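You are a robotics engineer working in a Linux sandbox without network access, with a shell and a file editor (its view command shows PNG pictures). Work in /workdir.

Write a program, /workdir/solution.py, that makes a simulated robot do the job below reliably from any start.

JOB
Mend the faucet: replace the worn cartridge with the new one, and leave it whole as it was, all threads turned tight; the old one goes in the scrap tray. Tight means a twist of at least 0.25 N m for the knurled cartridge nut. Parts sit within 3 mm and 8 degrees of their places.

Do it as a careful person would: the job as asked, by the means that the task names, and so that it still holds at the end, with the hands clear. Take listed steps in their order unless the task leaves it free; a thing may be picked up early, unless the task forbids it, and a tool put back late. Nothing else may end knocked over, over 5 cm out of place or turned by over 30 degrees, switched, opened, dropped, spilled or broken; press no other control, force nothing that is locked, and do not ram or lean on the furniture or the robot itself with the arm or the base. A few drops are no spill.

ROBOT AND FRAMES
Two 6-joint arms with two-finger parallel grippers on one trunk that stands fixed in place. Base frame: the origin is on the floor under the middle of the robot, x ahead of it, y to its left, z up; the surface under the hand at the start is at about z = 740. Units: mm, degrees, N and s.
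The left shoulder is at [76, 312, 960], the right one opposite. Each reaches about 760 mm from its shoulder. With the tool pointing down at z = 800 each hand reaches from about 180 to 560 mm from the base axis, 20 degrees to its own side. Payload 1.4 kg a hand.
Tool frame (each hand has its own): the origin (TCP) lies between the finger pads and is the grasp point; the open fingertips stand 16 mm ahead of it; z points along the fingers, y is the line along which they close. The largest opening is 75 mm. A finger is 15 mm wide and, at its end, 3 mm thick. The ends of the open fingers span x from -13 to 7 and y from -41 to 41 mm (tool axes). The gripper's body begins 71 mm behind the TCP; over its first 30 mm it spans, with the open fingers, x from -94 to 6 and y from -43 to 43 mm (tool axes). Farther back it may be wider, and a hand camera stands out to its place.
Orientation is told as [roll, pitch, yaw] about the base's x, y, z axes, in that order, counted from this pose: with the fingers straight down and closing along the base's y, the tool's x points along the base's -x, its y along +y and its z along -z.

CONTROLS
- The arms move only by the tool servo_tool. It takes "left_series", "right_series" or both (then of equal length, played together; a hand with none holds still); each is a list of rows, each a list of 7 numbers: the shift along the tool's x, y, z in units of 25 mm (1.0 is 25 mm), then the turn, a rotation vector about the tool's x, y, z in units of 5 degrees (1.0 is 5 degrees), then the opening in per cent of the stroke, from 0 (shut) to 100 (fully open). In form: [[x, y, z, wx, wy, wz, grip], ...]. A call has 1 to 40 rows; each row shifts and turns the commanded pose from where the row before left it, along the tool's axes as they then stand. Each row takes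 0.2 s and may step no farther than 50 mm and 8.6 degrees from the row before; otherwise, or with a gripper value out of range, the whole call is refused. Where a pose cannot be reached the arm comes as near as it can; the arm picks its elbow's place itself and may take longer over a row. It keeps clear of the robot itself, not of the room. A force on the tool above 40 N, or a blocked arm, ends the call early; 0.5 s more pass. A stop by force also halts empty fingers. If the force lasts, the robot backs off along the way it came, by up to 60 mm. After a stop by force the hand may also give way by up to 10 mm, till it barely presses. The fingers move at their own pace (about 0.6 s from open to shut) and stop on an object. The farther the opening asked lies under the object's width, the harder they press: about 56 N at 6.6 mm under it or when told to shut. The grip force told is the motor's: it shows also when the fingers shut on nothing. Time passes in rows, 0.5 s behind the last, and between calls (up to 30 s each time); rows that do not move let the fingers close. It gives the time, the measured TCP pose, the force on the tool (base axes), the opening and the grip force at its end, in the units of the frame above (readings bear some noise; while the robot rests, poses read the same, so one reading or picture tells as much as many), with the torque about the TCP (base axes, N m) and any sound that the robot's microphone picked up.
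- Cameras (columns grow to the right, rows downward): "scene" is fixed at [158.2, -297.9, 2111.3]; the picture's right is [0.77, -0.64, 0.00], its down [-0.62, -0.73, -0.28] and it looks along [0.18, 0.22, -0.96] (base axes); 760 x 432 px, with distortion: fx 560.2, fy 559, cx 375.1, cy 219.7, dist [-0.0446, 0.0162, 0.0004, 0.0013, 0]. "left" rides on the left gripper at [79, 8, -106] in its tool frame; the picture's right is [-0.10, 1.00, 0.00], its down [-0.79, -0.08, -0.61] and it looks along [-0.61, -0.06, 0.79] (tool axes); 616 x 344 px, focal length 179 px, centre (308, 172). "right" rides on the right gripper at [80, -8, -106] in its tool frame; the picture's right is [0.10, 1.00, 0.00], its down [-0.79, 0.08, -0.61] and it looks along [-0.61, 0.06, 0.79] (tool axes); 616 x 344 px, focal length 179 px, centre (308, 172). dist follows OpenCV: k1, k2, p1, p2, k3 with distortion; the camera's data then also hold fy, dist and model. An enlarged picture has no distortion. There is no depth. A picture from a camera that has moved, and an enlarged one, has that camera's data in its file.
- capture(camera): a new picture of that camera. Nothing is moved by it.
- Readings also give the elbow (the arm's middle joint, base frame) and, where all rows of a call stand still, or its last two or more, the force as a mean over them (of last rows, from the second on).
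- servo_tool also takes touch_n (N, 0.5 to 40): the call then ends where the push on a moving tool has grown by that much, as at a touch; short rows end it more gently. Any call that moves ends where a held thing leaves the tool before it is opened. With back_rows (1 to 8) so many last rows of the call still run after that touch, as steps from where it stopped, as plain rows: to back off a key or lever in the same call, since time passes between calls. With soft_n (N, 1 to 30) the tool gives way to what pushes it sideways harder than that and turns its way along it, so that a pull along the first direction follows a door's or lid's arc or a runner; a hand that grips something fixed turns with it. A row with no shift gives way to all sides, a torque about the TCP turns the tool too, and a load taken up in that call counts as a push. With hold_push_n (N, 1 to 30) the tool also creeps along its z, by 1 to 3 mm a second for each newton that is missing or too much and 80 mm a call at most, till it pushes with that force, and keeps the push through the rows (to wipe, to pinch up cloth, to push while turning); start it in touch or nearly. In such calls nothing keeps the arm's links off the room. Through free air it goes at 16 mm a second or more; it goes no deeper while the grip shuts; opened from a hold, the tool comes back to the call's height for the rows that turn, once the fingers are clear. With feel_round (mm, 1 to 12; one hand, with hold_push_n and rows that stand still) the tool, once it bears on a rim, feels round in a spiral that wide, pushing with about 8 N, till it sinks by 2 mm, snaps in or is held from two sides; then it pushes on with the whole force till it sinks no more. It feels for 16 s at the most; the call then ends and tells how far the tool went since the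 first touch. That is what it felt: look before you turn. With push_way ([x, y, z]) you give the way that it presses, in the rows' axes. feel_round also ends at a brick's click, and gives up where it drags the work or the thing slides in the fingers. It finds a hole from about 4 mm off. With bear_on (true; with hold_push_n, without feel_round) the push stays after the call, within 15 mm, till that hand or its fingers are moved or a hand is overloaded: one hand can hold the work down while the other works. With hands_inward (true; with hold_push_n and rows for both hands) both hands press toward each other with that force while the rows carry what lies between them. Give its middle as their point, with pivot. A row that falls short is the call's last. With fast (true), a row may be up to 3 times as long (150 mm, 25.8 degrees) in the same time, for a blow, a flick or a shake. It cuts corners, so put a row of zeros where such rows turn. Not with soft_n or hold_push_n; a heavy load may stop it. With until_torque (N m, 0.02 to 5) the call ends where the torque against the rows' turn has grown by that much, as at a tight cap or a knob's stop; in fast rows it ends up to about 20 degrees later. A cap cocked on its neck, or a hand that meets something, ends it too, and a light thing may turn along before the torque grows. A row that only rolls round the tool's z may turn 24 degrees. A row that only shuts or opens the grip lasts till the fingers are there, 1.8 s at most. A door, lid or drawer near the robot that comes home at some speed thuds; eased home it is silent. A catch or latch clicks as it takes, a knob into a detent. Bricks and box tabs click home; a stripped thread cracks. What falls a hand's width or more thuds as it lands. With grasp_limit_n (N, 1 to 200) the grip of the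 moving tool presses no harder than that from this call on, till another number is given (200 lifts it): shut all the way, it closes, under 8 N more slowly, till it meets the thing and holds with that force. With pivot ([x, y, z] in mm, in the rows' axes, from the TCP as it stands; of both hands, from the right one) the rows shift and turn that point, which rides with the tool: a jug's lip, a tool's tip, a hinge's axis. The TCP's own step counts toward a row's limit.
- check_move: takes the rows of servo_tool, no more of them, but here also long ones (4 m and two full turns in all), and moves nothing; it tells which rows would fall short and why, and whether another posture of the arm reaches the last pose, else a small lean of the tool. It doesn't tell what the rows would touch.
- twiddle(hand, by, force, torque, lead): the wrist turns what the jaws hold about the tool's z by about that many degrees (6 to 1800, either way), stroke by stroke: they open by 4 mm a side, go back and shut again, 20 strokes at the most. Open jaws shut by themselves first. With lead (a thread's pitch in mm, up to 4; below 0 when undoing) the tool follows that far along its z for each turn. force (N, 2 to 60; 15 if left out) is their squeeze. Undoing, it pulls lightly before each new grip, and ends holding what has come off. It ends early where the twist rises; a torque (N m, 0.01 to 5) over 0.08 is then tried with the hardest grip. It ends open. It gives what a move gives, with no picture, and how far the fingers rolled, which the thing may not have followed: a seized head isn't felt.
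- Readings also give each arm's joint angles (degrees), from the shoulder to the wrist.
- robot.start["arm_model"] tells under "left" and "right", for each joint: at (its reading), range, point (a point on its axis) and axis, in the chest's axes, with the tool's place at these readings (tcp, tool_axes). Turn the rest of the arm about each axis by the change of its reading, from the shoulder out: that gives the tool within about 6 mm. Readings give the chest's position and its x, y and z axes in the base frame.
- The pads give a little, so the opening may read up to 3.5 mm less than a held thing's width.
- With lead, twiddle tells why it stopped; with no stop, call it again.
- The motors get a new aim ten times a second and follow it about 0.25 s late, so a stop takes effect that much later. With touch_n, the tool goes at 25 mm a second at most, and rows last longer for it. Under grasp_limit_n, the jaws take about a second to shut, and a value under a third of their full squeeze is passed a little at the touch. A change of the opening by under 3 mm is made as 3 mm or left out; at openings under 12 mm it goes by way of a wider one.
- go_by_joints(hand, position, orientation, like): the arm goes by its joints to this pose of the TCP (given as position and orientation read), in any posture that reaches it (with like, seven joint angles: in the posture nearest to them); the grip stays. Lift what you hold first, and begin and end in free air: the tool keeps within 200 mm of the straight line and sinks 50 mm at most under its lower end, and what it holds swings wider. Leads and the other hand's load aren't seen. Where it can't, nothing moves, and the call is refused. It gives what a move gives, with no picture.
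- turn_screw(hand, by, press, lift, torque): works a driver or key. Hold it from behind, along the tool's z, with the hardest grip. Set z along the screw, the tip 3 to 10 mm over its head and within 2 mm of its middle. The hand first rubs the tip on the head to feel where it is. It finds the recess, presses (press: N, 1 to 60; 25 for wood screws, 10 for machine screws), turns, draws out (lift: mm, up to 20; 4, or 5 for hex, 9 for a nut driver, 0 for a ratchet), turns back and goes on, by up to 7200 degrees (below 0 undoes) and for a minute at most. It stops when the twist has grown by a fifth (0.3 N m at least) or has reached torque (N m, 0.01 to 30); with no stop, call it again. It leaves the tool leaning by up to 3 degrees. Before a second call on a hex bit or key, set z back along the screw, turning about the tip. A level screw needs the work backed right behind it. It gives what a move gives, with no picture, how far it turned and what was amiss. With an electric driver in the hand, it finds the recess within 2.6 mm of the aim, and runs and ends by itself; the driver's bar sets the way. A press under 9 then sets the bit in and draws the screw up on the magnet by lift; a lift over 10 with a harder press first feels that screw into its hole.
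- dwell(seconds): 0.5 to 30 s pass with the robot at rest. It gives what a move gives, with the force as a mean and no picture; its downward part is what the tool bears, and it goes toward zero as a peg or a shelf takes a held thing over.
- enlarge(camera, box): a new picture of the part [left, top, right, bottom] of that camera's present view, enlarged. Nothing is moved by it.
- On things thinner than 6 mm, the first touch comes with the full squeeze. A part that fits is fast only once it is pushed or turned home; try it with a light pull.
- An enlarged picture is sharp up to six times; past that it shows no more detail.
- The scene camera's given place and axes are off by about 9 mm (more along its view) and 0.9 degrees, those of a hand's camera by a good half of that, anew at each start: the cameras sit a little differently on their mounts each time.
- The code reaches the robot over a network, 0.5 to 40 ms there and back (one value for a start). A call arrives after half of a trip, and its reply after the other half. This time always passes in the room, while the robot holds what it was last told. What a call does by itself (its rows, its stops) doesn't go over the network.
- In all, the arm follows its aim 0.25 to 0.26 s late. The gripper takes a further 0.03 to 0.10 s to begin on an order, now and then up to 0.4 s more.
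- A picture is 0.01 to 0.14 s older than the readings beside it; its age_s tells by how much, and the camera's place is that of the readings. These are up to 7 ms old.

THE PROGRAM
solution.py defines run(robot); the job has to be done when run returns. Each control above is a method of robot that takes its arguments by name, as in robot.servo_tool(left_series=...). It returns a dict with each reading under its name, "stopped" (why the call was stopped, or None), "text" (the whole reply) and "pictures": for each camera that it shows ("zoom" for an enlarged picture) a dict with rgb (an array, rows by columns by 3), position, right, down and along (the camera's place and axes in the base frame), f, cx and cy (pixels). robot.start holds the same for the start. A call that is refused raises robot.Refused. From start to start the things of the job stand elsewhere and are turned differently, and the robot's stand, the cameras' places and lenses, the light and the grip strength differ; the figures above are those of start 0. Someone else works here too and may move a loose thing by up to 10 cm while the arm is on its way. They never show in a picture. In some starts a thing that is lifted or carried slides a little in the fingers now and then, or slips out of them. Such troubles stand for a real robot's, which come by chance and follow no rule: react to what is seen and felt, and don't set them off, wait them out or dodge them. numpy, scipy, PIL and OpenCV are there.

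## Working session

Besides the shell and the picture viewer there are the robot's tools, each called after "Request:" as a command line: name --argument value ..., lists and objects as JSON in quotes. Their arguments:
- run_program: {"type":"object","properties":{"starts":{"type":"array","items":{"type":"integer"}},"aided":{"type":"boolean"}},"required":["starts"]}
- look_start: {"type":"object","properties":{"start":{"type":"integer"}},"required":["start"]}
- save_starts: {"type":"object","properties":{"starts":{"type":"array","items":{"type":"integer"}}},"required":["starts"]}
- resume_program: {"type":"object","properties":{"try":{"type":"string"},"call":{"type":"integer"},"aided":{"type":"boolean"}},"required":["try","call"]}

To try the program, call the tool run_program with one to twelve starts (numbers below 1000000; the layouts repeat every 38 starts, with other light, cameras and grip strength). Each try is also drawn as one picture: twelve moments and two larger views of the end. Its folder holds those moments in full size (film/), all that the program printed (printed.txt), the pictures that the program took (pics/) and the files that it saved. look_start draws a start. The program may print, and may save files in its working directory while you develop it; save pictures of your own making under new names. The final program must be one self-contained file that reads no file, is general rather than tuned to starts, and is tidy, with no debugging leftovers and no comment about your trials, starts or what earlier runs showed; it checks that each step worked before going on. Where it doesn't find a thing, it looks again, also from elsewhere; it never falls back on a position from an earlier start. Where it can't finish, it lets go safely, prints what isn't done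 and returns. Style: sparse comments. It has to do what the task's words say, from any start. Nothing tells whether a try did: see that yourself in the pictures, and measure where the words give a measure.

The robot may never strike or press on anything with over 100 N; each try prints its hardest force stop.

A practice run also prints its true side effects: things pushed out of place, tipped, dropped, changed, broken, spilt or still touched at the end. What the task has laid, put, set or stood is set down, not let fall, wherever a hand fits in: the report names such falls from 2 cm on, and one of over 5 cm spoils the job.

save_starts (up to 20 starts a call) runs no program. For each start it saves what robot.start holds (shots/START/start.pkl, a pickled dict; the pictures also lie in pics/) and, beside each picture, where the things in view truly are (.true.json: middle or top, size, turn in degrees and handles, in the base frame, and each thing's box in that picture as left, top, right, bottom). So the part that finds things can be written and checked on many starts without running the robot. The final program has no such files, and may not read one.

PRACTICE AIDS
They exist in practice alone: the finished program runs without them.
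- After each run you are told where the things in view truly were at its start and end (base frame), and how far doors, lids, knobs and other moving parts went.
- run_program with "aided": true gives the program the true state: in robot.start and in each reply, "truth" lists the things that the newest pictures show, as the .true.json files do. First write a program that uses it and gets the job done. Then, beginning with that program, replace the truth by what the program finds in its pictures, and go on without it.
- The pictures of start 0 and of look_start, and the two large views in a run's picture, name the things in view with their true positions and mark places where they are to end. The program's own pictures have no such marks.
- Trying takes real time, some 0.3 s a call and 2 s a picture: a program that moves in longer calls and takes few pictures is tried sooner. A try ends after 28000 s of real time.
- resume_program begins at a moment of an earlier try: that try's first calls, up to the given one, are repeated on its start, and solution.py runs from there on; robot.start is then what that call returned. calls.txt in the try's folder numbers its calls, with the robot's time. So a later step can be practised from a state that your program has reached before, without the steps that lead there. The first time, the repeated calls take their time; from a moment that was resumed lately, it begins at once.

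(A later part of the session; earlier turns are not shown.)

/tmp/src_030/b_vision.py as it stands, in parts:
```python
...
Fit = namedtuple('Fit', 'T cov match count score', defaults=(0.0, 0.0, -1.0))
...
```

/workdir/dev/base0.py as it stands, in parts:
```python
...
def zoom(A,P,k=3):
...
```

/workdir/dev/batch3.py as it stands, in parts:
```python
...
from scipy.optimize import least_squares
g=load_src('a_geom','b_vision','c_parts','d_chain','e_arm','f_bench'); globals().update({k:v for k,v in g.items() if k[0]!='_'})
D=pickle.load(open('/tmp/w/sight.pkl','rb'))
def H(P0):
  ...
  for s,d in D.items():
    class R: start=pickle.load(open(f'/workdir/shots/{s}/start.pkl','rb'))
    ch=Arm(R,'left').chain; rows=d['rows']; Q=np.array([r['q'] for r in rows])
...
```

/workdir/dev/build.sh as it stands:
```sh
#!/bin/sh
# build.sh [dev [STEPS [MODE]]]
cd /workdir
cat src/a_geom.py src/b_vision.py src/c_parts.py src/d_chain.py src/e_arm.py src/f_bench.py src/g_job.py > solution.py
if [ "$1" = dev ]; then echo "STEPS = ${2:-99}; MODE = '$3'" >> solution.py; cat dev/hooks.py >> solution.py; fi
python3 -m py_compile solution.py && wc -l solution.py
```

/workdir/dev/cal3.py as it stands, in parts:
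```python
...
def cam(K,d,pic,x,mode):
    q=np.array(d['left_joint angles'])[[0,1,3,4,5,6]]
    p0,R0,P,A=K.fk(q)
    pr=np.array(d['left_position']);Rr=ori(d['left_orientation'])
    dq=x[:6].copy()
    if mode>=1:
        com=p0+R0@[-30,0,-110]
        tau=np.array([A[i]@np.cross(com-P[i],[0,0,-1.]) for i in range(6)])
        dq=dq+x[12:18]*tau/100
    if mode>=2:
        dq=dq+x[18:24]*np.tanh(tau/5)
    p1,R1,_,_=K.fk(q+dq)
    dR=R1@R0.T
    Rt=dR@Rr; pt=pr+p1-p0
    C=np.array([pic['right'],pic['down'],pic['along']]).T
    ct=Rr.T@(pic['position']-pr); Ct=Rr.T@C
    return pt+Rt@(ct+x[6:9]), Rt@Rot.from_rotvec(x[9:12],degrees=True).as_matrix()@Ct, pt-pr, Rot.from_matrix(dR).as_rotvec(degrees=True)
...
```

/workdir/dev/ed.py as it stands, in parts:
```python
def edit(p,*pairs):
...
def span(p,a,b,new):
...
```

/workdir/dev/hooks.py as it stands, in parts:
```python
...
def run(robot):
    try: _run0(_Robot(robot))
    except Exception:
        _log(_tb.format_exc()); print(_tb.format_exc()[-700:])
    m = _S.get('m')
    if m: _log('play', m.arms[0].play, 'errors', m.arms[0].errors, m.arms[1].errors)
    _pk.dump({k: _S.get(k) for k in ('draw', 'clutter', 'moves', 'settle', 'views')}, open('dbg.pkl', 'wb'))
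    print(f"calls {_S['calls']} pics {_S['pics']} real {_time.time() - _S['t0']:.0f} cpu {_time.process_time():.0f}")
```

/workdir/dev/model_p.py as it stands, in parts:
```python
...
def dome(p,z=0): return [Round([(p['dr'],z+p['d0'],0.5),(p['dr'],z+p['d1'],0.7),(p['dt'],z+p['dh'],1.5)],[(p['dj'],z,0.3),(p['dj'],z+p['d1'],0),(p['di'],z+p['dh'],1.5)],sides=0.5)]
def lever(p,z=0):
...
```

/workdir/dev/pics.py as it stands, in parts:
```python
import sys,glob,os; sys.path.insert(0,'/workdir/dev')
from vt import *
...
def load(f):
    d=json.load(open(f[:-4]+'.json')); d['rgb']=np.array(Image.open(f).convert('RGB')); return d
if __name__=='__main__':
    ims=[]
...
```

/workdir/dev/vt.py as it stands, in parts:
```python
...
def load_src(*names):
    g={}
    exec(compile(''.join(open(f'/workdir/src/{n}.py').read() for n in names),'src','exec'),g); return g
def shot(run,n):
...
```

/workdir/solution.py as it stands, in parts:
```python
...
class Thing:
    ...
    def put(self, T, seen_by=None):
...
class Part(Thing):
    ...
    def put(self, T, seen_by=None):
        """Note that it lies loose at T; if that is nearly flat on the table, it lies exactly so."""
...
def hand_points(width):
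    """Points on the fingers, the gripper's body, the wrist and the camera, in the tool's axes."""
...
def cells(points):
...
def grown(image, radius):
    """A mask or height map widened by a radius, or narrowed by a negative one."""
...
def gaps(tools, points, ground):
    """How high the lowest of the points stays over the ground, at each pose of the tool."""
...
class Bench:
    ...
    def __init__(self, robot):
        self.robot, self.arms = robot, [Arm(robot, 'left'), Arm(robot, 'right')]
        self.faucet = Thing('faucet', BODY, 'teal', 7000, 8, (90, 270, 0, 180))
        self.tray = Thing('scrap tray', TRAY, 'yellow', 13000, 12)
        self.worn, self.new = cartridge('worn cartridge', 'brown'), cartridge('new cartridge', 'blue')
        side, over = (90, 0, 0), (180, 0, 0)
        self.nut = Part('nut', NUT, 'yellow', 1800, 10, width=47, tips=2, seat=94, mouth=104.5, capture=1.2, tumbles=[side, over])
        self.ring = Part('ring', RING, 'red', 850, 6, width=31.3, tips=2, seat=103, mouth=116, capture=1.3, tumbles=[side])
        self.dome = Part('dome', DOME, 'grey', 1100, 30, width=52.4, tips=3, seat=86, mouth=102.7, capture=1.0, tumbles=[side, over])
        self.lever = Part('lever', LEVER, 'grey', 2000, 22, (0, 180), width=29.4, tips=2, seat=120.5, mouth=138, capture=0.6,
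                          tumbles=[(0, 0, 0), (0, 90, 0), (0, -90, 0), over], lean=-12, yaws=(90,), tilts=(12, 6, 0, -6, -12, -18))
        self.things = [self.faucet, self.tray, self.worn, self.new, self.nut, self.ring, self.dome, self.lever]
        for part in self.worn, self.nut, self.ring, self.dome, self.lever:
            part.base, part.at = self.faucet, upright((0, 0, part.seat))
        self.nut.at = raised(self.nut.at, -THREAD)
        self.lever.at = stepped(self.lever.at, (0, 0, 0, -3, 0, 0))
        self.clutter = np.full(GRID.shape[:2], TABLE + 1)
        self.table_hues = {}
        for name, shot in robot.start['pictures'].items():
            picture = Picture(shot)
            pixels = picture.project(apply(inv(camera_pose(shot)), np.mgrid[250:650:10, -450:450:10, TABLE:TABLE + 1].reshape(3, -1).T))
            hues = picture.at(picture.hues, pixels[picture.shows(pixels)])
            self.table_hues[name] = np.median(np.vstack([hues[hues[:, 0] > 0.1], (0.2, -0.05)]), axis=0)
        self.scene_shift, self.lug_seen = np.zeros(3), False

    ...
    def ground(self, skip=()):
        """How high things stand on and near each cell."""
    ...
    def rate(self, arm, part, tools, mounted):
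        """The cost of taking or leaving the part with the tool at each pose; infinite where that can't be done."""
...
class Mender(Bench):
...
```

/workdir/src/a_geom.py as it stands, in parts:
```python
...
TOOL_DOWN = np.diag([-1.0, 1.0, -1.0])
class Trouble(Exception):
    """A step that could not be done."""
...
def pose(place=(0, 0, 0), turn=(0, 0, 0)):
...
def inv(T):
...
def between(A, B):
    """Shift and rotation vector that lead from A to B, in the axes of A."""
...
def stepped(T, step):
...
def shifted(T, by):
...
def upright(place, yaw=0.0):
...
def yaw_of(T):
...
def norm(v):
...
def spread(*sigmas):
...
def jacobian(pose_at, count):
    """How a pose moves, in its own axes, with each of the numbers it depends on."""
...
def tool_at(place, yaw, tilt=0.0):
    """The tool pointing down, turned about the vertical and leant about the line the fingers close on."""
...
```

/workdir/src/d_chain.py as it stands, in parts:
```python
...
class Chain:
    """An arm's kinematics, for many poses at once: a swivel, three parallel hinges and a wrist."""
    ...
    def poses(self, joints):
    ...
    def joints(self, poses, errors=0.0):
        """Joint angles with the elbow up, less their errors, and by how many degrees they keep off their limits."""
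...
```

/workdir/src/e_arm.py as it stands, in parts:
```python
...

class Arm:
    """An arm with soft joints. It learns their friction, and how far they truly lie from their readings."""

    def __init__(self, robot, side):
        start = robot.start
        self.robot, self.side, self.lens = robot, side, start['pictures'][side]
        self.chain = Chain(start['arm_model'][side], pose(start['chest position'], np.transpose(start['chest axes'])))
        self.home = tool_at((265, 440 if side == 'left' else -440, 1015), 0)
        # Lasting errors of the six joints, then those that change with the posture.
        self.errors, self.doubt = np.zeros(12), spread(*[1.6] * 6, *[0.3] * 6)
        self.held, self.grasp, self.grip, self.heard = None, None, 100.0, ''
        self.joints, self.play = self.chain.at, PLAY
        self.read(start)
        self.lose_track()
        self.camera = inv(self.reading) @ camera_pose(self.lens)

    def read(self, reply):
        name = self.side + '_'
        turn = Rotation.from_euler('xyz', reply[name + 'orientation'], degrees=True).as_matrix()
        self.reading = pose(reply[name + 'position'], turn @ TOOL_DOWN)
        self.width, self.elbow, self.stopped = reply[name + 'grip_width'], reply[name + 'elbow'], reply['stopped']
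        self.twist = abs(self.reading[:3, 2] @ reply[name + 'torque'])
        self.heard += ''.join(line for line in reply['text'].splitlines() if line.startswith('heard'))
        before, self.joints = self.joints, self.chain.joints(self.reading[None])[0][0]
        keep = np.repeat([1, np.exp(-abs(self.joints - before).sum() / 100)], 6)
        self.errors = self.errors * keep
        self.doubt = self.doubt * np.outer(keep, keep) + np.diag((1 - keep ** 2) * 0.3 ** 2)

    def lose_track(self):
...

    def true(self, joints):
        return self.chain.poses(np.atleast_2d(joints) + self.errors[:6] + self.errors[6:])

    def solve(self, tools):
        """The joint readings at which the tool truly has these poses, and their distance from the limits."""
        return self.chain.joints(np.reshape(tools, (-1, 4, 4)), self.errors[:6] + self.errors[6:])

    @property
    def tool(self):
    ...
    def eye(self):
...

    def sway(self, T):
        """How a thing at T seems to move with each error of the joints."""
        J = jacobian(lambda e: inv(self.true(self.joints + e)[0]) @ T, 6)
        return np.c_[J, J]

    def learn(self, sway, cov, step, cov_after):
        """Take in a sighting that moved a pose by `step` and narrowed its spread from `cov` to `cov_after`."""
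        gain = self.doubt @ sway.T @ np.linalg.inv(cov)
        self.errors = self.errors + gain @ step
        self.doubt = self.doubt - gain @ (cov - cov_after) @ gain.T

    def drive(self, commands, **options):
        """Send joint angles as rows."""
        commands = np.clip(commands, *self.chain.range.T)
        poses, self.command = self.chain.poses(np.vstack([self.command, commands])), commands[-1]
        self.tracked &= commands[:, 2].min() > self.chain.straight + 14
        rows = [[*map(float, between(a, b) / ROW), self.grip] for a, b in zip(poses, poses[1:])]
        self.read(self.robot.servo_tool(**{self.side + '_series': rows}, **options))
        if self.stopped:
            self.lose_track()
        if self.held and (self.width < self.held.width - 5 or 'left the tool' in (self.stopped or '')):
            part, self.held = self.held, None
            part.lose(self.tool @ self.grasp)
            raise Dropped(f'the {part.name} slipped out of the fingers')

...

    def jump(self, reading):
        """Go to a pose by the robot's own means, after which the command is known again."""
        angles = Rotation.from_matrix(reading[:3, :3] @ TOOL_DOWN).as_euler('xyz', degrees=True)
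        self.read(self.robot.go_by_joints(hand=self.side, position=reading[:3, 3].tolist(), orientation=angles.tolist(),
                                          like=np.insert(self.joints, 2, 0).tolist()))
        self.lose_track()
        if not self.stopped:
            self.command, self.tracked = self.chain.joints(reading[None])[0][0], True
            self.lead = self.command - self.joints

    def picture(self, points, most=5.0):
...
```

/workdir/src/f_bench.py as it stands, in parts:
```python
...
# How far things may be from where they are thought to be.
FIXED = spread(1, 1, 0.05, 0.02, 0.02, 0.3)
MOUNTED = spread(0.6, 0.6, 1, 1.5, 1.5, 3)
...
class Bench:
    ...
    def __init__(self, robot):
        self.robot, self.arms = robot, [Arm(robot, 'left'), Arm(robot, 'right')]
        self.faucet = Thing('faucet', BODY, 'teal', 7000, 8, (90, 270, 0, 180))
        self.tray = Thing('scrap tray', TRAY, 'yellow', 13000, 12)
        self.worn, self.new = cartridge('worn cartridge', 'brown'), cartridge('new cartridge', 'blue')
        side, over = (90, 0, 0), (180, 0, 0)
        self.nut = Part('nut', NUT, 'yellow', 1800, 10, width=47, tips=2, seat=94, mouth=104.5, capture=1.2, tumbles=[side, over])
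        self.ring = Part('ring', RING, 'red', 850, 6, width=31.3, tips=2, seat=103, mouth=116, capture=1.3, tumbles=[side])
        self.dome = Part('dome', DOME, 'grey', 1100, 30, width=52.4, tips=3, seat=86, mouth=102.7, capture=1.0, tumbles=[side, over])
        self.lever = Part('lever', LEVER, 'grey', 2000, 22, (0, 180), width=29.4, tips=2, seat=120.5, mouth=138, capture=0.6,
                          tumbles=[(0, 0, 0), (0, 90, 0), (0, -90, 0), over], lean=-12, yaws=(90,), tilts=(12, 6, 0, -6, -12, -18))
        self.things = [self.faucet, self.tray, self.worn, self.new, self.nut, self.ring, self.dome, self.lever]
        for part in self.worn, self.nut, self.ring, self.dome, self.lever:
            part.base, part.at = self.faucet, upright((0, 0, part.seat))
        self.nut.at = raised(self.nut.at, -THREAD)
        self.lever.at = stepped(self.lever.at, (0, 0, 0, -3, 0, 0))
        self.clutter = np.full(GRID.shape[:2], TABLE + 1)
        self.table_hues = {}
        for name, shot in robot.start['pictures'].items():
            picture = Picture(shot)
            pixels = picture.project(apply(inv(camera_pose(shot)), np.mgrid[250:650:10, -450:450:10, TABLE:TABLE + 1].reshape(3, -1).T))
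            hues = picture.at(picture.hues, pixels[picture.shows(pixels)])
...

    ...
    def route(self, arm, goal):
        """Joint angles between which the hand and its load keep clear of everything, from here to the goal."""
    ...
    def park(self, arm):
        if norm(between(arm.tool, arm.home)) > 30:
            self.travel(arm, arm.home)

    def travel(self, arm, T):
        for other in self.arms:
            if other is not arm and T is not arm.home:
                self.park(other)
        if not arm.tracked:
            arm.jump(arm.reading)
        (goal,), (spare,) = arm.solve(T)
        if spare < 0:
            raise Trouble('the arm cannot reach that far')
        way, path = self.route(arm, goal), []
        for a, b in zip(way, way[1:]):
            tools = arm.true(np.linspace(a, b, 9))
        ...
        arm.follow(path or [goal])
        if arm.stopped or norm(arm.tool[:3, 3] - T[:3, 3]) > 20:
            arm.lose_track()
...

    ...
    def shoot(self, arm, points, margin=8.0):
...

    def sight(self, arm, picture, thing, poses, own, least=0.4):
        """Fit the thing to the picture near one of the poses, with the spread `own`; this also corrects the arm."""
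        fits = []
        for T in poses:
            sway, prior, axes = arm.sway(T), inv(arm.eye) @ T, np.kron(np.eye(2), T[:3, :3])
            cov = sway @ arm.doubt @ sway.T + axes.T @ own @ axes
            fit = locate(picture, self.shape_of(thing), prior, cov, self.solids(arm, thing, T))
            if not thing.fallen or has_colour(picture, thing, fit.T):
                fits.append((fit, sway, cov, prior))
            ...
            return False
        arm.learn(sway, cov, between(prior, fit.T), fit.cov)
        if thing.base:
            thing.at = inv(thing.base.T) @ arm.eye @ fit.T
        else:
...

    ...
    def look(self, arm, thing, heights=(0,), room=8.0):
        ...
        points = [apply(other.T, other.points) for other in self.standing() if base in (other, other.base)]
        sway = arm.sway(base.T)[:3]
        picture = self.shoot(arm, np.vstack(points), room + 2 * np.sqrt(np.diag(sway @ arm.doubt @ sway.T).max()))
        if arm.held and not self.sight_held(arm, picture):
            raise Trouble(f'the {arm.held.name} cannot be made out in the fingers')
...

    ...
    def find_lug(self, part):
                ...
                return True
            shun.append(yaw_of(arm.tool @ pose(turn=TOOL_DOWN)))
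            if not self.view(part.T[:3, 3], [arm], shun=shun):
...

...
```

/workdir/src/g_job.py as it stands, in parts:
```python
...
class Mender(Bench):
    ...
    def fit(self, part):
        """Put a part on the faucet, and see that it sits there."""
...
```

```bash
cd /workdir && cat dev/ed.py && cp -r src /tmp/w/src_032 && python3 - <<'EOF'
import sys; sys.path.insert(0,'/workdir/dev')
from ed import *
edit('/workdir/src/e_arm.py',
'''

class Arm:
    """An arm with soft joints. It learns their friction, and how far they truly lie from their readings."""

    def __init__(self, robot, side):
        start = robot.start
        self.robot, self.side, self.lens = robot, side, start['pictures'][side]
        self.chain = Chain(start['arm_model'][side], pose(start['chest position'], np.transpose(start['chest axes'])))
        self.home = tool_at((265, 440 if side == 'left' else -440, 1015), 0)
        # Lasting errors of the six joints, then those that change with the posture.
        self.errors, self.doubt = np.zeros(12), spread(*[1.6] * 6, *[0.3] * 6)
        self.held, self.grasp, self.grip, self.heard = None, None, 100.0, ''
''',
'''

class Errors:
    """A Kalman filter for how far things truly lie from where they are thought to be.

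    Each arm has six lasting errors of its joints and six that change with its posture; the faucet's six come last.
    """

    def __init__(self):
        arm = [0.3, 0.3, 0.3, 2.8, 1.8, 2.8] + [0.3] * 6
        self.mean, self.cov = np.zeros(30), spread(*arm, *arm, *[0] * 6)

    def fade(self, which, share):
        keep = np.ones(30)
        keep[which] = share
        self.mean = self.mean * keep
        self.cov = self.cov * np.outer(keep, keep) + np.diag((1 - keep ** 2) * 0.3 ** 2)

    def learn(self, sway, cov, step, cov_after):
        """Take in a sighting that moved a pose by `step` and narrowed its spread from `cov` to `cov_after`."""
        gain = self.cov @ sway.T @ np.linalg.inv(cov)
        self.mean = self.mean + gain @ step
        self.cov = self.cov - gain @ (cov - cov_after) @ gain.T


class Arm:
    """An arm with soft joints. It learns their friction, and how far they truly lie from their readings."""

    def __init__(self, robot, side, errors):
        start, sign = robot.start, 1 if side == 'left' else -1
        self.robot, self.side, self.lens = robot, side, start['pictures'][side]
        self.chain = Chain(start['arm_model'][side], pose(start['chest position'], np.transpose(start['chest axes'])))
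        self.home, ahead = self.chain.joints(np.array([tool_at((265, 440 * sign, 1015), 0), tool_at((450, 280 * sign, 850), 0)]))[0]
        # The robot is calibrated so that the wrist's errors leave the TCP in its place when the arm points ahead.
        self.trim = TOOL_DOWN @ jacobian(lambda step: self.chain.poses(ahead[None] + step)[0], 6)[:3] * (0, 0, 0, -1, -1, -1)
        self.errors, self.index = errors, np.arange(12) + 12 * (sign < 0)
        self.held, self.grasp, self.grip, self.heard = None, None, 100.0, ''
''',
'''        keep = np.repeat([1, np.exp(-abs(self.joints - before).sum() / 100)], 6)
        self.errors = self.errors * keep
        self.doubt = self.doubt * np.outer(keep, keep) + np.diag((1 - keep ** 2) * 0.3 ** 2)
''',
'''        self.errors.fade(self.index[6:], np.exp(-abs(self.joints - before).sum() / 100))
''',
'''    def true(self, joints):
        return self.chain.poses(np.atleast_2d(joints) + self.errors[:6] + self.errors[6:])
''',
'''    def true(self, joints, change=0.0):
        lasting, passing = np.split(self.errors.mean[self.index] + change, 2)
        return pose(self.trim @ lasting) @ self.chain.poses(np.atleast_2d(joints) + lasting + passing)
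''',
'''        return self.chain.joints(np.reshape(tools, (-1, 4, 4)), self.errors[:6] + self.errors[6:])
''',
'''        lasting, passing = np.split(self.errors.mean[self.index], 2)
        return self.chain.joints(pose(-self.trim @ lasting) @ np.reshape(tools, (-1, 4, 4)), lasting + passing)
''',
'''    def sway(self, T):
        """How a thing at T seems to move with each error of the joints."""
        J = jacobian(lambda e: inv(self.true(self.joints + e)[0]) @ T, 6)
        return np.c_[J, J]

    def learn(self, sway, cov, step, cov_after):
        """Take in a sighting that moved a pose by `step` and narrowed its spread from `cov` to `cov_after`."""
        gain = self.doubt @ sway.T @ np.linalg.inv(cov)
        self.errors = self.errors + gain @ step
        self.doubt = self.doubt - gain @ (cov - cov_after) @ gain.T

''', '',
'''    def jump(self, reading):
        """Go to a pose by the robot's own means, after which the command is known again."""
''',
'''    def jump(self, joints):
        """Go to a posture by the robot's own means, after which the command is known again."""
        reading = self.chain.poses(joints[None])[0]
''',
'''            self.command, self.tracked = self.chain.joints(reading[None])[0][0], True
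            self.lead = self.command - self.joints
''',
'''            self.command, self.lead, self.tracked = joints, joints - self.joints, True
''')
edit('/workdir/src/f_bench.py',
"FIXED = spread(1, 1, 0.05, 0.02, 0.02, 0.3)", "FIXED = spread(0.2, 0.2, 0.01, 0.01, 0.01, 0.05)",
'''        self.robot, self.arms = robot, [Arm(robot, 'left'), Arm(robot, 'right')]
''',
'''        self.robot, self.errors = robot, Errors()
        self.arms = [Arm(robot, side, self.errors) for side in ('left', 'right')]
''',
'''        if norm(between(arm.tool, arm.home)) > 30:
            self.travel(arm, arm.home)

    def travel(self, arm, T):
        for other in self.arms:
            if other is not arm and T is not arm.home:
                self.park(other)
        if not arm.tracked:
            arm.jump(arm.reading)
        (goal,), (spare,) = arm.solve(T)
        if spare < 0:
            raise Trouble('the arm cannot reach that far')
        way, path = self.route(arm, goal), []
''',
'''        if norm(arm.joints - arm.home) > 6:
            self.swing(arm, arm.home)

    def travel(self, arm, T):
        (goal,), (spare,) = arm.solve(T)
        if spare < 0:
            raise Trouble('the arm cannot reach that far')
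        for other in self.arms:
            if other is not arm:
                self.park(other)
        self.swing(arm, goal)

    def swing(self, arm, goal):
        if not arm.tracked:
            arm.jump(arm.joints)
        way, path = self.route(arm, goal), []
''',
"        if arm.stopped or norm(arm.tool[:3, 3] - T[:3, 3]) > 20:", "        if arm.stopped or norm(arm.lag) > 20:",
'''    def sight(self, arm, picture, thing, poses, own, least=0.4):
''',
'''    def sway(self, arm, thing, T):
        """How a thing at T seems to move with each of the errors."""
        sway = np.zeros((6, 30))
        sway[:, arm.index] = jacobian(lambda change: inv(arm.true(arm.joints, change)[0]) @ T, 12)
        sway[:, -6:] = np.kron(np.eye(2), T[:3, :3].T) * (self.faucet in (thing, thing.base))
        return sway

    def sight(self, arm, picture, thing, poses, own, least=0.4):
''',
'''            sway, prior, axes = arm.sway(T), inv(arm.eye) @ T, np.kron(np.eye(2), T[:3, :3])
            cov = sway @ arm.doubt @ sway.T + axes.T @ own @ axes
''',
'''            sway, prior, axes = self.sway(arm, thing, T), inv(arm.eye) @ T, np.kron(np.eye(2), T[:3, :3])
            cov = sway @ self.errors.cov @ sway.T + axes.T @ own @ axes
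''',
'''        arm.learn(sway, cov, between(prior, fit.T), fit.cov)
        if thing.base:
''',
'''        self.errors.cov[-6:, -6:] += own * (thing is self.faucet)
        self.errors.learn(sway, cov, between(prior, fit.T), fit.cov)
        if self.faucet.seen_by:
            self.faucet.at = stepped(shifted(self.faucet.at, (*self.errors.mean[-6:-4], 0)), (0, 0, 0, 0, 0, self.errors.mean[-1]))
        self.errors.mean[-6:] = 0
        if thing.base:
''',
'''        sway = arm.sway(base.T)[:3]
        picture = self.shoot(arm, np.vstack(points), room + 2 * np.sqrt(np.diag(sway @ arm.doubt @ sway.T).max()))
''',
'''        sway = self.sway(arm, base, base.T)[:3]
        picture = self.shoot(arm, np.vstack(points), room + 2 * np.sqrt(np.diag(sway @ self.errors.cov @ sway.T).max()))
''')
edit('/workdir/dev/hooks.py',"'errors', m.arms[0].errors, m.arms[1].errors)","'errors', m.errors.mean[:6], m.errors.mean[12:18])")
EOF
cat > dev/replay.py <<'EOF'
import sys; sys.path.insert(0,'/workdir/dev')
from pics import *
D=pickle.load(open('/tmp/w/sight.pkl','rb'))
def go(src,verbose=False,mod=None):
    g={}; txt=''.join(open(f'{src}/{n}.py').read() for n in ('a_geom','b_vision','c_parts','d_chain','e_arm','f_bench'))
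    for a,b in (mod or []): assert a in txt; txt=txt.replace(a,b)
    exec(txt,g); between,inv,stepped,Fit=g['between'],g['inv'],g['stepped'],g['Fit']; tot=[]
    for s,d in D.items():
        class R: start=pickle.load(open(f'/workdir/shots/{s}/start.pkl','rb'))
        b=g['Bench'](R); arm=b.arms[0]; arm.camera=d['cam']; b.faucet.at=stepped(d['true'],(4,-4,0,0,0,3)); inn=[]
        for k,r in enumerate(d['rows']):
            def locate(pic,shape,prior,cov,others):
                w=between(prior,r['T']); K=cov@np.linalg.inv(cov+r['cov']); inn.append(np.r_[w,w@np.linalg.solve(cov+r['cov'],w)])
                return Fit(stepped(prior,K@w),cov-K@cov,1,99,1)
            g['locate']=locate
            T=arm.chain.poses(r['q'][None])[0]
            from scipy.spatial.transform import Rotation
            arm.read({'left_orientation':Rotation.from_matrix(T[:3,:3]@g['TOOL_DOWN']).as_euler('xyz',degrees=True),'left_position':T[:3,3],'left_grip_width':75,'left_elbow':0,'stopped':None,'left_torque':np.zeros(3),'text':''})
            b.sight(arm,None,b.faucet,[b.faucet.T],g['FIXED'] if k else g['MOVED'])
        inn=np.array(inn); tot.append(np.r_[np.sqrt((inn[1:,:6]**2).mean(0)),np.median(inn[1:,6])])
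        e=b.errors.mean[:6] if hasattr(b,'errors') else arm.errors[:6]
        if verbose: print(s,tot[-1],between(d['true'],b.faucet.T)[[0,1,5]],e)
    print(src,mod,np.mean(tot,0))
if __name__=='__main__':
    go('/tmp/w/src_032',True); go('/workdir/src',True)
EOF
python3 dev/replay.py
```

```text
def edit(p,*pairs):
    p='/workdir/'+p; s=open(p).read()
    for a,b in zip(pairs[::2],pairs[1::2]):
        assert s.count(a)==1,(s.count(a),a)
        s=s.replace(a,b)
    open(p,'w').write(s)
def span(p,a,b,new):
    p='/workdir/'+p; s=open(p).read(); i=s.index(a); j=s.index(b,i) if b else len(s)
    open(p,'w').write(s[:i]+new+s[j:])
0 [0.94 1.66 0.83 0.43 0.27 0.15 2.57] [-8.13  0.71  0.56] [ 0.75  0.83 -1.3   3.08  2.1   0.02]
1 [0.62 1.41 0.92 0.32 0.24 0.23 2.46] [-12.36  -1.78   1.22] [-0.3   0.33 -0.39  3.57 -1.96  0.16]
3 [0.92 1.82 0.81 0.39 0.28 0.19 2.36] [-4.51  0.15  0.82] [-0.13  0.1  -0.42  1.4  -0.35 -0.26]
4 [1.21 1.3  0.9  1.07 0.42 0.3  2.93] [ 0.81 -0.81 -0.98] [ 1.3  -0.02 -0.48 -0.36  2.19  1.09]
5 [1.03 1.28 0.73 0.53 0.39 0.28 5.81] [-0.01  1.    1.45] [-0.03 -0.34 -0.09  0.56  0.12 -0.66]
6 [0.98 1.41 1.03 0.36 0.33 0.2  3.68] [-8.97 -3.08  1.91] [ 0.75 -0.41  0.32  1.62  0.37  1.2 ]
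8 [ 6.53  2.57  4.77  0.65  1.06  0.4  10.47] [16.43 -4.51 -6.8 ] [ 0.48 -2.16  2.86 -5.62  0.89  0.34]
10 [1.18 1.2  0.69 0.74 0.4  0.32 2.74] [ 3.5  -9.11 -1.39] [-0.21  0.59 -1.33  0.44 -2.2   2.13]
11 [1.47 1.88 0.94 0.37 0.3  0.21 3.7 ] [-23.11  -2.05  -2.14] [-0.25  0.01  0.57  5.18 -1.14  1.54]
13 [1.29 1.5  0.79 0.33 0.39 0.21 2.53] [-0.6  -2.13 -1.84] [ 0.17  0.8  -1.6   1.29  0.26  0.11]
14 [0.88 1.63 0.95 0.38 0.35 0.22 3.81] [-4.06 -0.53 -0.6 ] [-0.01  1.18 -2.21  2.4  -0.36  0.43]
18 [0.65 1.25 0.89 0.34 0.27 0.18 2.09] [-1.9  -3.08  0.81] [ 0.06  0.04 -0.53  1.43 -0.92  0.25]
2 [1.3  1.69 1.03 0.6  0.38 0.26 3.19] [-4.95 -4.04 -2.38] [-0.12 -0.03 -0.38  1.28 -1.11 -0.08]
7 [1.22 1.81 0.99 0.62 0.27 0.29 4.  ] [-9.64  0.43 -2.28] [ 0.42  0.32 -0.56  2.96  1.14  0.67]
9 [0.97 1.19 1.11 0.78 0.54 0.31 4.83] [ 4.34 -2.02  1.12] [ 0.9  -1.17  1.28 -2.49  1.05  0.  ]
15 [2.67 2.75 1.07 0.56 0.45 0.26 5.9 ] [  3.68 -11.14   3.27] [ 0.93  0.73 -1.43  1.89 -1.89  2.48]
/tmp/w/src_032 None [1.49 1.65 1.15 0.53 0.4  0.25 3.94]
0 [0.94 1.66 0.83 0.43 0.27 0.15 2.57] [-8.13  0.71  0.56] [ 0.75  0.83 -1.3   3.08  2.1   0.02]
1 [0.62 1.41 0.92 0.32 0.24 0.23 2.46] [-12.36  -1.78   1.22] [-0.3   0.33 -0.39  3.57 -1.96  0.16]
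3 [0.92 1.82 0.81 0.39 0.28 0.19 2.36] [-4.51  0.15  0.82] [-0.13  0.1  -0.42  1.4  -0.35 -0.26]
4 [1.21 1.3  0.9  1.07 0.42 0.3  2.93] [ 0.81 -0.81 -0.98] [ 1.3  -0.02 -0.48 -0.36  2.19  1.09]
5 [1.03 1.28 0.73 0.53 0.39 0.28 5.81] [-0.01  1.    1.45] [-0.03 -0.34 -0.09  0.56  0.12 -0.66]
6 [0.98 1.41 1.03 0.36 0.33 0.2  3.68] [-8.97 -3.08  1.91] [ 0.75 -0.41  0.32  1.62  0.37  1.2 ]
8 [ 6.53  2.57  4.77  0.65  1.06  0.4  10.47] [16.43 -4.51 -6.8 ] [ 0.48 -2.16  2.86 -5.62  0.89  0.34]
10 [1.18 1.2  0.69 0.74 0.4  0.32 2.74] [ 3.5  -9.11 -1.39] [-0.21  0.59 -1.33  0.44 -2.2   2.13]
11 [1.47 1.88 0.94 0.37 0.3  0.21 3.7 ] [-23.11  -2.05  -2.14] [-0.25  0.01  0.57  5.18 -1.14  1.54]
13 [1.29 1.5  0.79 0.33 0.39 0.21 2.53] [-0.6  -2.13 -1.84] [ 0.17  0.8  -1.6   1.29  0.26  0.11]
14 [0.88 1.63 0.95 0.38 0.35 0.22 3.81] [-4.06 -0.53 -0.6 ] [-0.01  1.18 -2.21  2.4  -0.36  0.43]
18 [0.65 1.25 0.89 0.34 0.27 0.18 2.09] [-1.9  -3.08  0.81] [ 0.06  0.04 -0.53  1.43 -0.92  0.25]
2 [1.3  1.69 1.03 0.6  0.38 0.26 3.19] [-4.95 -4.04 -2.38] [-0.12 -0.03 -0.38  1.28 -1.11 -0.08]
7 [1.22 1.81 0.99 0.62 0.27 0.29 4.  ] [-9.64  0.43 -2.28] [ 0.42  0.32 -0.56  2.96  1.14  0.67]
9 [0.97 1.19 1.11 0.78 0.54 0.31 4.83] [ 4.34 -2.02  1.12] [ 0.9  -1.17  1.28 -2.49  1.05  0.  ]
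15 [2.67 2.75 1.07 0.56 0.45 0.26 5.9 ] [  3.68 -11.14   3.27] [ 0.93  0.73 -1.43  1.89 -1.89  2.48]
/workdir/src None [1.49 1.65 1.15 0.53 0.4  0.25 3.94]Traceback (most recent call last):
  File "<stdin>", line 3, in <module>
  File "/workdir/dev/ed.py", line 2, in edit
    p='/workdir/'+p; s=open(p).read()
                       ~~~~^^^
FileNotFoundError: [Errno 2] No such file or directory: '/workdir//workdir/src/e_arm.py'
```

```bash
cd /workdir && sed -i "s#p='/workdir/'+p; s#p=p if p[0]=='/' else '/workdir/'+p; s#" dev/ed.py && python3 - <<'EOF'
import sys; sys.path.insert(0,'/workdir/dev')
from ed import *
edit('src/e_arm.py',
'''

class Arm:
    """An arm with soft joints. It learns their friction, and how far they truly lie from their readings."""

    def __init__(self, robot, side):
        start = robot.start
''',
'''

class Errors:
    """A Kalman filter for how far things truly lie from where they are thought to be.

    Each arm has six lasting errors of its joints and six that change with its posture; the faucet's six come last.
    """

    def __init__(self):
        arm = [0.3, 0.3, 0.3, 2.8, 1.8, 2.8] + [0.3] * 6
        self.mean, self.cov = np.zeros(30), spread(*arm, *arm, *[0] * 6)

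    def fade(self, which, share):
        keep = np.ones(30)
        keep[which] = share
        self.mean = self.mean * keep
        self.cov = self.cov * np.outer(keep, keep) + np.diag((1 - keep ** 2) * 0.3 ** 2)

    def learn(self, sway, cov, step, cov_after):
        """Take in a sighting that moved a pose by `step` and narrowed its spread from `cov` to `cov_after`."""
        gain = self.cov @ sway.T @ np.linalg.inv(cov)
        self.mean = self.mean + gain @ step
        self.cov = self.cov - gain @ (cov - cov_after) @ gain.T


class Arm:
    """An arm with soft joints. It learns their friction, and how far they truly lie from their readings."""

    def __init__(self, robot, side, errors):
        start, sign = robot.start, 1 if side == 'left' else -1
''',
'''        self.home = tool_at((265, 440 if side == 'left' else -440, 1015), 0)
        # Lasting errors of the six joints, then those that change with the posture.
        self.errors, self.doubt = np.zeros(12), spread(*[1.6] * 6, *[0.3] * 6)
''',
'''        self.home, ahead = self.chain.joints(np.array([tool_at((265, 440 * sign, 1015), 0), tool_at((450, 280 * sign, 850), 0)]))[0]
        # The robot is calibrated so that the wrist's errors leave the TCP in its place when the arm points ahead.
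        self.trim = TOOL_DOWN @ jacobian(lambda step: self.chain.poses(ahead[None] + step)[0], 6)[:3] * (0, 0, 0, -1, -1, -1)
        self.errors, self.index = errors, np.arange(12) + 12 * (sign < 0)
''',
'''        keep = np.repeat([1, np.exp(-abs(self.joints - before).sum() / 100)], 6)
        self.errors = self.errors * keep
        self.doubt = self.doubt * np.outer(keep, keep) + np.diag((1 - keep ** 2) * 0.3 ** 2)
''',
'''        self.errors.fade(self.index[6:], np.exp(-abs(self.joints - before).sum() / 100))
''',
'''    def true(self, joints):
        return self.chain.poses(np.atleast_2d(joints) + self.errors[:6] + self.errors[6:])
''',
'''    def true(self, joints, change=0.0):
        lasting, passing = np.split(self.errors.mean[self.index] + change, 2)
        return pose(self.trim @ lasting) @ self.chain.poses(np.atleast_2d(joints) + lasting + passing)
''',
'''        return self.chain.joints(np.reshape(tools, (-1, 4, 4)), self.errors[:6] + self.errors[6:])
''',
'''        lasting, passing = np.split(self.errors.mean[self.index], 2)
        return self.chain.joints(pose(-self.trim @ lasting) @ np.reshape(tools, (-1, 4, 4)), lasting + passing)
''',
'''    def jump(self, reading):
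        """Go to a pose by the robot's own means, after which the command is known again."""
''',
'''    def jump(self, joints):
        """Go to a posture by the robot's own means, after which the command is known again."""
        reading = self.chain.poses(joints[None])[0]
''',
'''            self.command, self.tracked = self.chain.joints(reading[None])[0][0], True
            self.lead = self.command - self.joints
''',
'''            self.command, self.lead, self.tracked = joints, joints - self.joints, True
''')
span('src/e_arm.py','    def sway(self, T):','    def drive(','')
edit('src/f_bench.py',
"FIXED = spread(1, 1, 0.05, 0.02, 0.02, 0.3)", "FIXED = spread(0.2, 0.2, 0.01, 0.01, 0.01, 0.05)",
'''        self.robot, self.arms = robot, [Arm(robot, 'left'), Arm(robot, 'right')]
''',
'''        self.robot, self.errors = robot, Errors()
        self.arms = [Arm(robot, side, self.errors) for side in ('left', 'right')]
''',
"        if arm.stopped or norm(arm.tool[:3, 3] - T[:3, 3]) > 20:", "        if arm.stopped or norm(arm.lag) > 20:",
'''    def sight(self, arm, picture, thing, poses, own, least=0.4):
''',
'''    def sway(self, arm, thing, T):
        """How a thing at T seems to move with each of the errors."""
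        sway = np.zeros((6, 30))
        sway[:, arm.index] = jacobian(lambda change: inv(arm.true(arm.joints, change)[0]) @ T, 12)
        sway[:, -6:] = np.kron(np.eye(2), T[:3, :3].T) * (self.faucet in (thing, thing.base))
        return sway

    def sight(self, arm, picture, thing, poses, own, least=0.4):
''',
'''            sway, prior, axes = arm.sway(T), inv(arm.eye) @ T, np.kron(np.eye(2), T[:3, :3])
            cov = sway @ arm.doubt @ sway.T + axes.T @ own @ axes
''',
'''            sway, prior, axes = self.sway(arm, thing, T), inv(arm.eye) @ T, np.kron(np.eye(2), T[:3, :3])
            cov = sway @ self.errors.cov @ sway.T + axes.T @ own @ axes
''',
'''        arm.learn(sway, cov, between(prior, fit.T), fit.cov)
        if thing.base:
''',
'''        self.errors.cov[-6:, -6:] += own * (thing is self.faucet)
        self.errors.learn(sway, cov, between(prior, fit.T), fit.cov)
        x, y, *_, yaw = self.errors.mean[-6:]
        self.errors.mean[-6:] = 0
        if self.faucet.seen_by:
            self.faucet.at = pose((x, y, 0)) @ self.faucet.at @ upright((0, 0, 0), yaw)
        if thing.base:
''',
'''        sway = arm.sway(base.T)[:3]
        picture = self.shoot(arm, np.vstack(points), room + 2 * np.sqrt(np.diag(sway @ arm.doubt @ sway.T).max()))
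''',
'''        sway = self.sway(arm, base, base.T)[:3]
        picture = self.shoot(arm, np.vstack(points), room + 2 * np.sqrt(np.diag(sway @ self.errors.cov @ sway.T).max()))
''')
span('src/f_bench.py','        if norm(between(arm.tool, arm.home)) > 30:','        way, path = self.route','''        if norm(arm.joints - arm.home) > 6:
            self.swing(arm, arm.home)

    def travel(self, arm, T):
        (goal,), (spare,) = arm.solve(T)
        if spare < 0:
            raise Trouble('the arm cannot reach that far')
        for other in self.arms:
            if other is not arm:
                self.park(other)
        self.swing(arm, goal)

    def swing(self, arm, goal):
        if not arm.tracked:
            arm.jump(arm.joints)
''')
edit('dev/hooks.py',"'errors', m.arms[0].errors, m.arms[1].errors)","'errors', m.errors.mean[:6], m.errors.mean[12:18])")
EOF
sed -i "s#go('/tmp/w/src_032',True); ##" dev/replay.py; python3 dev/replay.py
```

```text
0 [0.89 1.58 0.82 0.43 0.26 0.16 3.34] [3.03 0.86 2.09] [ 0.03 -0.1  -0.05  2.77  1.96  0.87]
1 [0.75 1.21 0.92 0.32 0.27 0.22 2.79] [ 1.08  0.14 -0.48] [ 0.01 -0.44  0.11  3.77 -1.99 -1.36]
3 [0.92 1.81 0.79 0.41 0.29 0.19 3.06] [ 0.36 -0.48  0.85] [ 0.02 -0.24 -0.05  1.38 -0.32 -0.08]
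4 [1.21 1.3  0.88 1.06 0.46 0.31 3.77] [0.78 2.89 1.8 ] [-0.03 -0.22  0.13 -0.92  2.15  2.19]
5 [1.02 1.27 0.8  0.53 0.39 0.25 7.12] [-0.59 -1.26 -0.92] [ 0.02 -0.61  0.28  0.52  0.06 -3.15]
6 [0.88 1.37 1.12 0.36 0.32 0.2  4.32] [-0.37 -1.56 -0.69] [-0.01 -0.47  0.19  1.74  0.39 -2.26]
8 [6.64 1.44 4.72 0.62 1.06 0.32 2.67] [ 2.89 -1.55 -1.24] [ 0.04  0.14 -0.15 -4.81  1.22  5.67]
10 [1.22 1.91 0.69 0.59 0.46 0.32 4.57] [ 1.74 -1.22  0.88] [ 0.01 -0.11 -0.05 -0.14 -1.82  4.19]
11 [1.16 1.69 0.87 0.36 0.32 0.19 3.64] [3.33 0.88 0.88] [-0.01 -0.21 -0.09  6.18 -0.99  4.91]
13 [1.14 1.36 0.74 0.32 0.38 0.2  2.54] [ 0.75 -0.18 -0.2 ] [ 0.02 -0.19  0.03  0.66  0.34  1.6 ]
14 [0.77 1.57 0.98 0.38 0.37 0.21 4.8 ] [-0.55 -0.12  0.02] [ 0.02 -0.21  0.1   1.41 -0.41  1.18]
18 [0.91 1.32 0.91 0.34 0.28 0.18 2.82] [ 1.79 -1.51 -0.67] [ 0.01 -0.44  0.11  1.31 -0.95 -1.51]
2 [1.34 1.6  1.04 0.59 0.44 0.24 4.1 ] [ 1.83 -0.71 -0.84] [ 0.03 -0.24 -0.18  1.31 -0.97  1.54]
7 [1.15 1.64 1.03 0.61 0.24 0.27 4.43] [2.52 0.97 0.15] [ 0.04 -0.3   0.06  3.    1.19  2.95]
9 [0.71 1.26 1.05 0.73 0.52 0.31 4.95] [ 0.33 -0.5   0.43] [ 0.03 -0.22  0.08 -2.07  0.97 -1.59]
15 [1.58 1.67 0.88 0.56 0.4  0.27 3.53] [ 1.27 -1.28 -1.43] [-0.06 -0.52  0.21  1.79 -1.9  -3.46]
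/workdir/src None [1.39 1.5  1.14 0.51 0.4  0.24 3.9 ]
```

```bash
cd /workdir && cat > dev/batch4.py <<'EOF'
import sys; sys.path.insert(0,'/workdir/dev')
from pics import *
from scipy.optimize import least_squares
g=load_src('a_geom','b_vision','c_parts','d_chain','e_arm','f_bench'); globals().update({k:v for k,v in g.items() if k[0]!='_'})
D=pickle.load(open('/tmp/w/sight.pkl','rb'))
def E(ch,Q,e): return pose(e[:3])@ch.poses(Q+np.r_[0,0,0,e[3:6]])
rowsout=[]
for s,d in D.items():
    if s==8: continue
    class R: start=pickle.load(open(f'/workdir/shots/{s}/start.pkl','rb'))
    ch=Arm(R,'left',Errors()).chain; rows=[r for r in d['rows'] if r['score']>0.55]; Q=np.array([r['q'] for r in rows])
    L=[np.linalg.inv(np.linalg.cholesky(r['cov']+spread(1,1,1,.3,.3,.3))) for r in rows]
    def res(e,raw=False):
        W=[between(inv(T@d['cam'])@d['true'],r['T']) for T,r in zip(E(ch,Q,e),rows)]
        return np.array(W) if raw else np.r_[np.ravel([l@w for l,w in zip(L,W)]),e/10]
    f=least_squares(res,np.zeros(6),loss='soft_l1'); W=res(f.x,True)
    for T,w,r in zip(E(ch,Q,f.x),W,rows):
        top=w[:3]+np.cross(np.radians(w[3:]),(0,0,100))
        rowsout.append(np.r_[s,yaw_of(T@pose(turn=TOOL_DOWN)),T[2,3],w,top])
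A=np.array(rowsout)
for lo in range(-150,150,30):
    m=(A[:,1]>=lo)&(A[:,1]<lo+30)
    if m.sum()>2: print(lo,m.sum(),A[m,3:].mean(0),A[m,3:].std(0))
EOF
python3 dev/batch4.py
```

```text
-150 11 [-0.28 -0.02  0.81  0.11 -0.25  0.17 -0.71 -0.21  0.81] [0.46 0.92 0.5  0.17 0.25 0.22 0.39 0.91 0.5 ]
-120 44 [-0.34 -0.73  0.87  0.02  0.12  0.15 -0.13 -0.76  0.87] [0.99 1.19 0.81 0.44 0.45 0.23 0.62 1.3  0.81]
-90 64 [-0.17 -2.09  0.84  0.03 -0.04  0.03 -0.24 -2.14  0.84] [0.88 1.32 0.65 0.56 0.37 0.23 0.73 1.56 0.65]
-60 24 [ 1.28 -0.99  0.07 -0.01 -0.29  0.19  0.77 -0.98  0.07] [0.96 1.56 1.04 0.3  0.31 0.23 1.07 1.4  1.04]
-30 78 [ 1.   -0.21 -0.45 -0.03 -0.17  0.15  0.71 -0.16 -0.45] [0.93 1.22 0.75 0.22 0.33 0.22 0.94 1.28 0.75]
0 29 [ 0.59 -0.39 -0.69 -0.14  0.05  0.22  0.68 -0.14 -0.69] [0.96 1.21 0.92 0.24 0.38 0.22 0.79 1.22 0.92]
30 77 [ 0.4   0.78  0.27 -0.19  0.11  0.12  0.59  1.12  0.27] [0.9  1.11 0.79 0.27 0.28 0.24 0.87 1.19 0.79]
60 222 [-0.32  0.4  -0.34 -0.09  0.1  -0.08 -0.14  0.55 -0.34] [0.61 1.11 0.78 0.74 0.31 0.2  0.66 1.42 0.78]
90 119 [-0.15  0.38 -0.39  0.06 -0.03 -0.11 -0.2   0.27 -0.39] [0.6  1.13 0.83 0.58 0.29 0.19 0.61 1.57 0.83]
```

```bash
cd /workdir && sh dev/build.sh dev 99 && cat > /tmp/w/p3.py <<'EOF'
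import pickle,os,numpy as np,cv2
os.chdir('/tmp')
g={}; exec(open('/workdir/solution.py').read(),g); globals().update({k:v for k,v in g.items() if k[0]!='_'})
class R: 
    start=pickle.load(open('/workdir/shots/3/start.pkl','rb')); Refused=KeyError
m=Mender(R); d=pickle.load(open('/workdir/runs/032_start3/dbg.pkl','rb')); m.clutter=d['clutter']
print({k:v[:3,3].round() for k,v in d['views'][0][5].items()})
for t in m.things:
    if t.name in('faucet','scrap tray','lever','worn cartridge'): t.put(d['views'][0][5][t.name])
m.new.base,m.new.at=m.faucet,upright((0,0,62)); m.dome.put(upright((416,261,740),-30))
arm=m.arms[0]; print(arm.home,arm.chain.range.T)
tools=m.dome.T@m.dome.grasps
print(np.isfinite(m.rate(arm,m.dome,tools,False)).reshape(24,-1).T.astype(int))
G=m.ground([m.dome]); print(gaps(tools,hand_points(m.dome.opening),G).reshape(24,-1).T.round())
i,j=cells(np.array([416,261.])); print((m.clutter[i-12:i+13:1,j-12:j+13]-740).astype(int))
EOF
python3 /tmp/w/p3.py
```

```text
1744 solution.py
{'faucet': array([470., 173., 740.]), 'scrap tray': array([ 494., -124.,  740.]), 'worn cartridge': array([ 496., -125.,  744.]), 'new cartridge': array([636., 237., 740.]), 'nut': array([318., 400., 740.]), 'ring': array([441., 400., 740.]), 'dome': array([359., 279., 740.]), 'lever': array([399.,  40., 740.])}
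[-29.35   3.35  93.13  83.52  90.   -29.36] [[-148.    -88.     23.73  -88.      2.   -118.  ]
 [ 173.    118.    175.     88.    178.    118.  ]]
[[0 0 0 0 0 0 0 0 0 0 0 0 0 0 0 0 0 0 0 0 0 0 0 0]
 [0 0 0 0 0 0 0 0 0 0 0 0 0 0 0 0 0 0 0 0 0 0 0 0]
 [0 0 0 0 0 0 0 0 0 0 0 0 0 0 0 0 0 0 0 0 0 0 0 0]
 [0 0 0 0 0 0 0 0 0 0 0 0 0 0 0 0 0 0 0 0 0 0 0 0]
 [0 0 0 0 0 0 0 0 0 0 0 0 0 0 0 0 0 0 0 0 0 0 0 0]]
[[  3.  -7.  -7. -13.  -5. -21. -37. -61. -62. -57. -46. -46. -46. -35. -20. -24. -37. -39. -50. -51. -46. -61. -57. -63.]
 [ -4.  -7.  -7. -28. -11.  -7. -25. -61. -63. -57. -44. -44. -43. -31.  -6. -19. -32. -36. -48. -49. -43. -61. -65. -65.]
 [-22.  -7.  -7. -29.  -3. -36. -40. -61. -63. -65. -43. -43. -41. -19.  -5.  -7. -16. -19. -44. -47. -41. -63. -65. -65.]
 [-36.  -7. -13. -30. -21. -36. -40. -61. -63. -65. -42. -42. -39. -10.  -5.  -7. -12. -30. -30. -33. -39. -62. -65. -65.]
 [-37.  -5. -32. -32. -22. -37. -41. -62. -63. -65. -41. -60. -37.  -2.  -5.  -7.  -7. -15. -43. -32. -38. -62. -65. -65.]]
[[ 0  0  0  0  0  0  0  0  0  0  0  0  0  0  0  0  0  0  0  0  0  0  0  0  0]
 [ 0  0  0  0  0  0  0  0  0  0  0  0  0  0  0  0  0  0  0  0  0  0  0  0  0]
 [ 0  0  0  0  0  0  0  0  0  0  0  0  0  0  0  0  0  0  0  0  0  0  0  0  0]
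 [ 0  0  0  0  0  0  0  0  0  0  0  0  0  0  0  0  0  0  0  0  0  0  0  0  0]
 [ 0  0  0  0  0  0  0  0  0  0  0  0  0  0  0  0  0  0  0  0  0  0  0  0  0]
 [ 0  0  0  0  0  0  0  0  0  0  0  0  0  0  0  0  0  0  0  0  0  0  0  0  0]
 [ 0  0  0  0  0  0  0  0  0  0  0  0  0  0  0  0  0  0  0  0  0  0  0  0  0]
 [ 0  0  0  0  0  0  0  0  0  0  0  0  0  0  0  0  0  0  0  0  0  0  0  0  0]
 [ 0  0  0  0  0  0  0  0  0  0  0  0  0  0  0  0  0  0  0  0  0  0  0  0  0]
 [ 0  0  0  0  0  0  0  0  0  0  0  0  0  0  0  0  0  0  0  0  0  0  0  0  0]
 [ 0  0  0  0  0  0  0  0  0  0  0  0  0  0  0  0  0  0  0  0  0  0  0  0  0]
 [ 0  0  0  0  0  0  0  0  0  0  0  0  0  0  0  0  0  0  0  0  0  0  0  0  0]
 [ 0  0  0  0  0  0  0  0  0  0  0  0  0  0  0  0  0  0  0  0  0  0  0  0  0]
 [ 1  0  0  0  0  0  0  0  0  0  0  0  0  0  0  0  0  0  0  0  0  0  0  0  0]
 [ 1  0  0  0  0  0  0  0  0  0  0  0  0  0  0  0  0  0  0  0  0  0  0  0  0]
 [ 1  0  0  0  0  0  0  0  0  0  0  0  0  0  0  0  0  0  0  0  0  0  0  0  0]
 [ 1  1  1  0  0  0  0  0  0  0  0  0  0  0  0  0  0  0  0  0  0  0  0  0  0]
 [ 1  1  1  1  0  0  0  0  0  0  0  0  0  0  0  0  0  0  0  0  0  0  0  0  0]
 [ 1  1  1  1  0  0  0  0  0  0  0  0  0  0  0  0  0  0  0  0  0  0  0  0  0]
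 [ 0  1  1  1  0  0  0  0  0  0  0  0  0  0  0  0  0  0  0  0  0  0  0  0  0]
 [ 1  1  1  1  0  0  0  0  0  0  0  0  0  0  0  0  0  0  0  0  0  0  0  0  0]
 [ 1  1  1  0  0  0  0  0  0  0  0  0  0  0  0  0  0  0  0  0  0  0  0  0  0]
 [ 1  1  0  0  0  0  0  0  0  0  0  0  0  0  0  0  0  0  0  0  0  0  0  0  0]
 [ 0  0  0  0  0  0  0 35  0  0  0  0  0  0  0  0  0  0  0  0  0  0  0  0  0]
 [ 0  0  0  0  0  0 35 35 35 35 35 35 35 35 35 35 35 35 35 35 35 35  0  0  0]]
```

```bash
cd /workdir && cat > /tmp/w/map.py <<'EOF'
import pickle,os,numpy as np,cv2,sys
os.chdir('/tmp')
g={}; exec(open('/workdir/solution.py').read(),g); globals().update({k:v for k,v in g.items() if k[0]!='_'})
class R: 
    start=pickle.load(open('/workdir/shots/3/start.pkl','rb')); Refused=KeyError
m=Mender(R); d=pickle.load(open('/workdir/runs/032_start3/dbg.pkl','rb')); m.clutter=d['clutter']
m.faucet.put(upright((475,180,740))); m.lever.fallen=m.worn.fallen=True
m.new.base,m.new.at=m.faucet,upright((0,0,62)); part=m.dome; part.fallen=True
G=m.ground([part]); m.ground=lambda skip: G
for x in range(760,150,-20):
    row=''
    for y in range(640,-100,-15):
        T=upright((x,y,740)); i,j=cells(T[:3,3])
        if gaps(T[None],part.points,grown(G,-5))[0]<-2: row+='#'; continue
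        n=[np.isfinite(m.rate(a,part,T@part.grasps,False)).sum() for a in m.arms]
        row+='.' if sum(n)==0 else 'r' if n[0]==0 else 'o' if n[0]<10 else ' '
    print(x,row)
EOF
python3 /tmp/w/map.py
```

```text
760 ................................##################
740 ................................##################
720 ................................##################
700 .......................#####.....#################
680 .......................######....#################
660 .......................#######...#################
640 ........................######....################
620 ........................######....################
600 ..............ooooooooooo###..o....###############
580 ..........ooooo           oooooooooo..............
560 .......ooo              ooo.######oooooo.......rrr
540 ....ooo              ###############oooooo..rrrrrr
520 ..ooo               ################o    ooorrrrrr
500 ooo                 ################.       oorrrr
480 o                   ################.        ooorr
460                      ###############o          oor
440 #####                 ##############o           oo
420 ######                   .##########              
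400 ######                     #########              
380 ######o                                           
360 ######o                                           
340  ######                                  #########
320   #####                               ############
300    ###                               #############
280                              ####    #############
260                            ########  #############
240                           #########o o############
220 ..........................#########...............
200 ..........................#########...............
180 ##################################################
160 ##################################################
```

```bash
cd /workdir && python3 - <<'EOF'
from PIL import Image
import glob
a=Image.open('shots/3/pics/000_scene.png').convert('RGB')
fs=sorted(glob.glob('runs/032_start3/pics/*zoom.png'),key=lambda f:int(f.split('/')[-1].split('_')[0]))
b=Image.open(fs[-1]).convert('RGB')
W=Image.new('RGB',(760+616,432)); W.paste(a,(0,0)); W.paste(b,(760,0)); W.save('/tmp/m.png')
EOF
```

```text
(no output)
```

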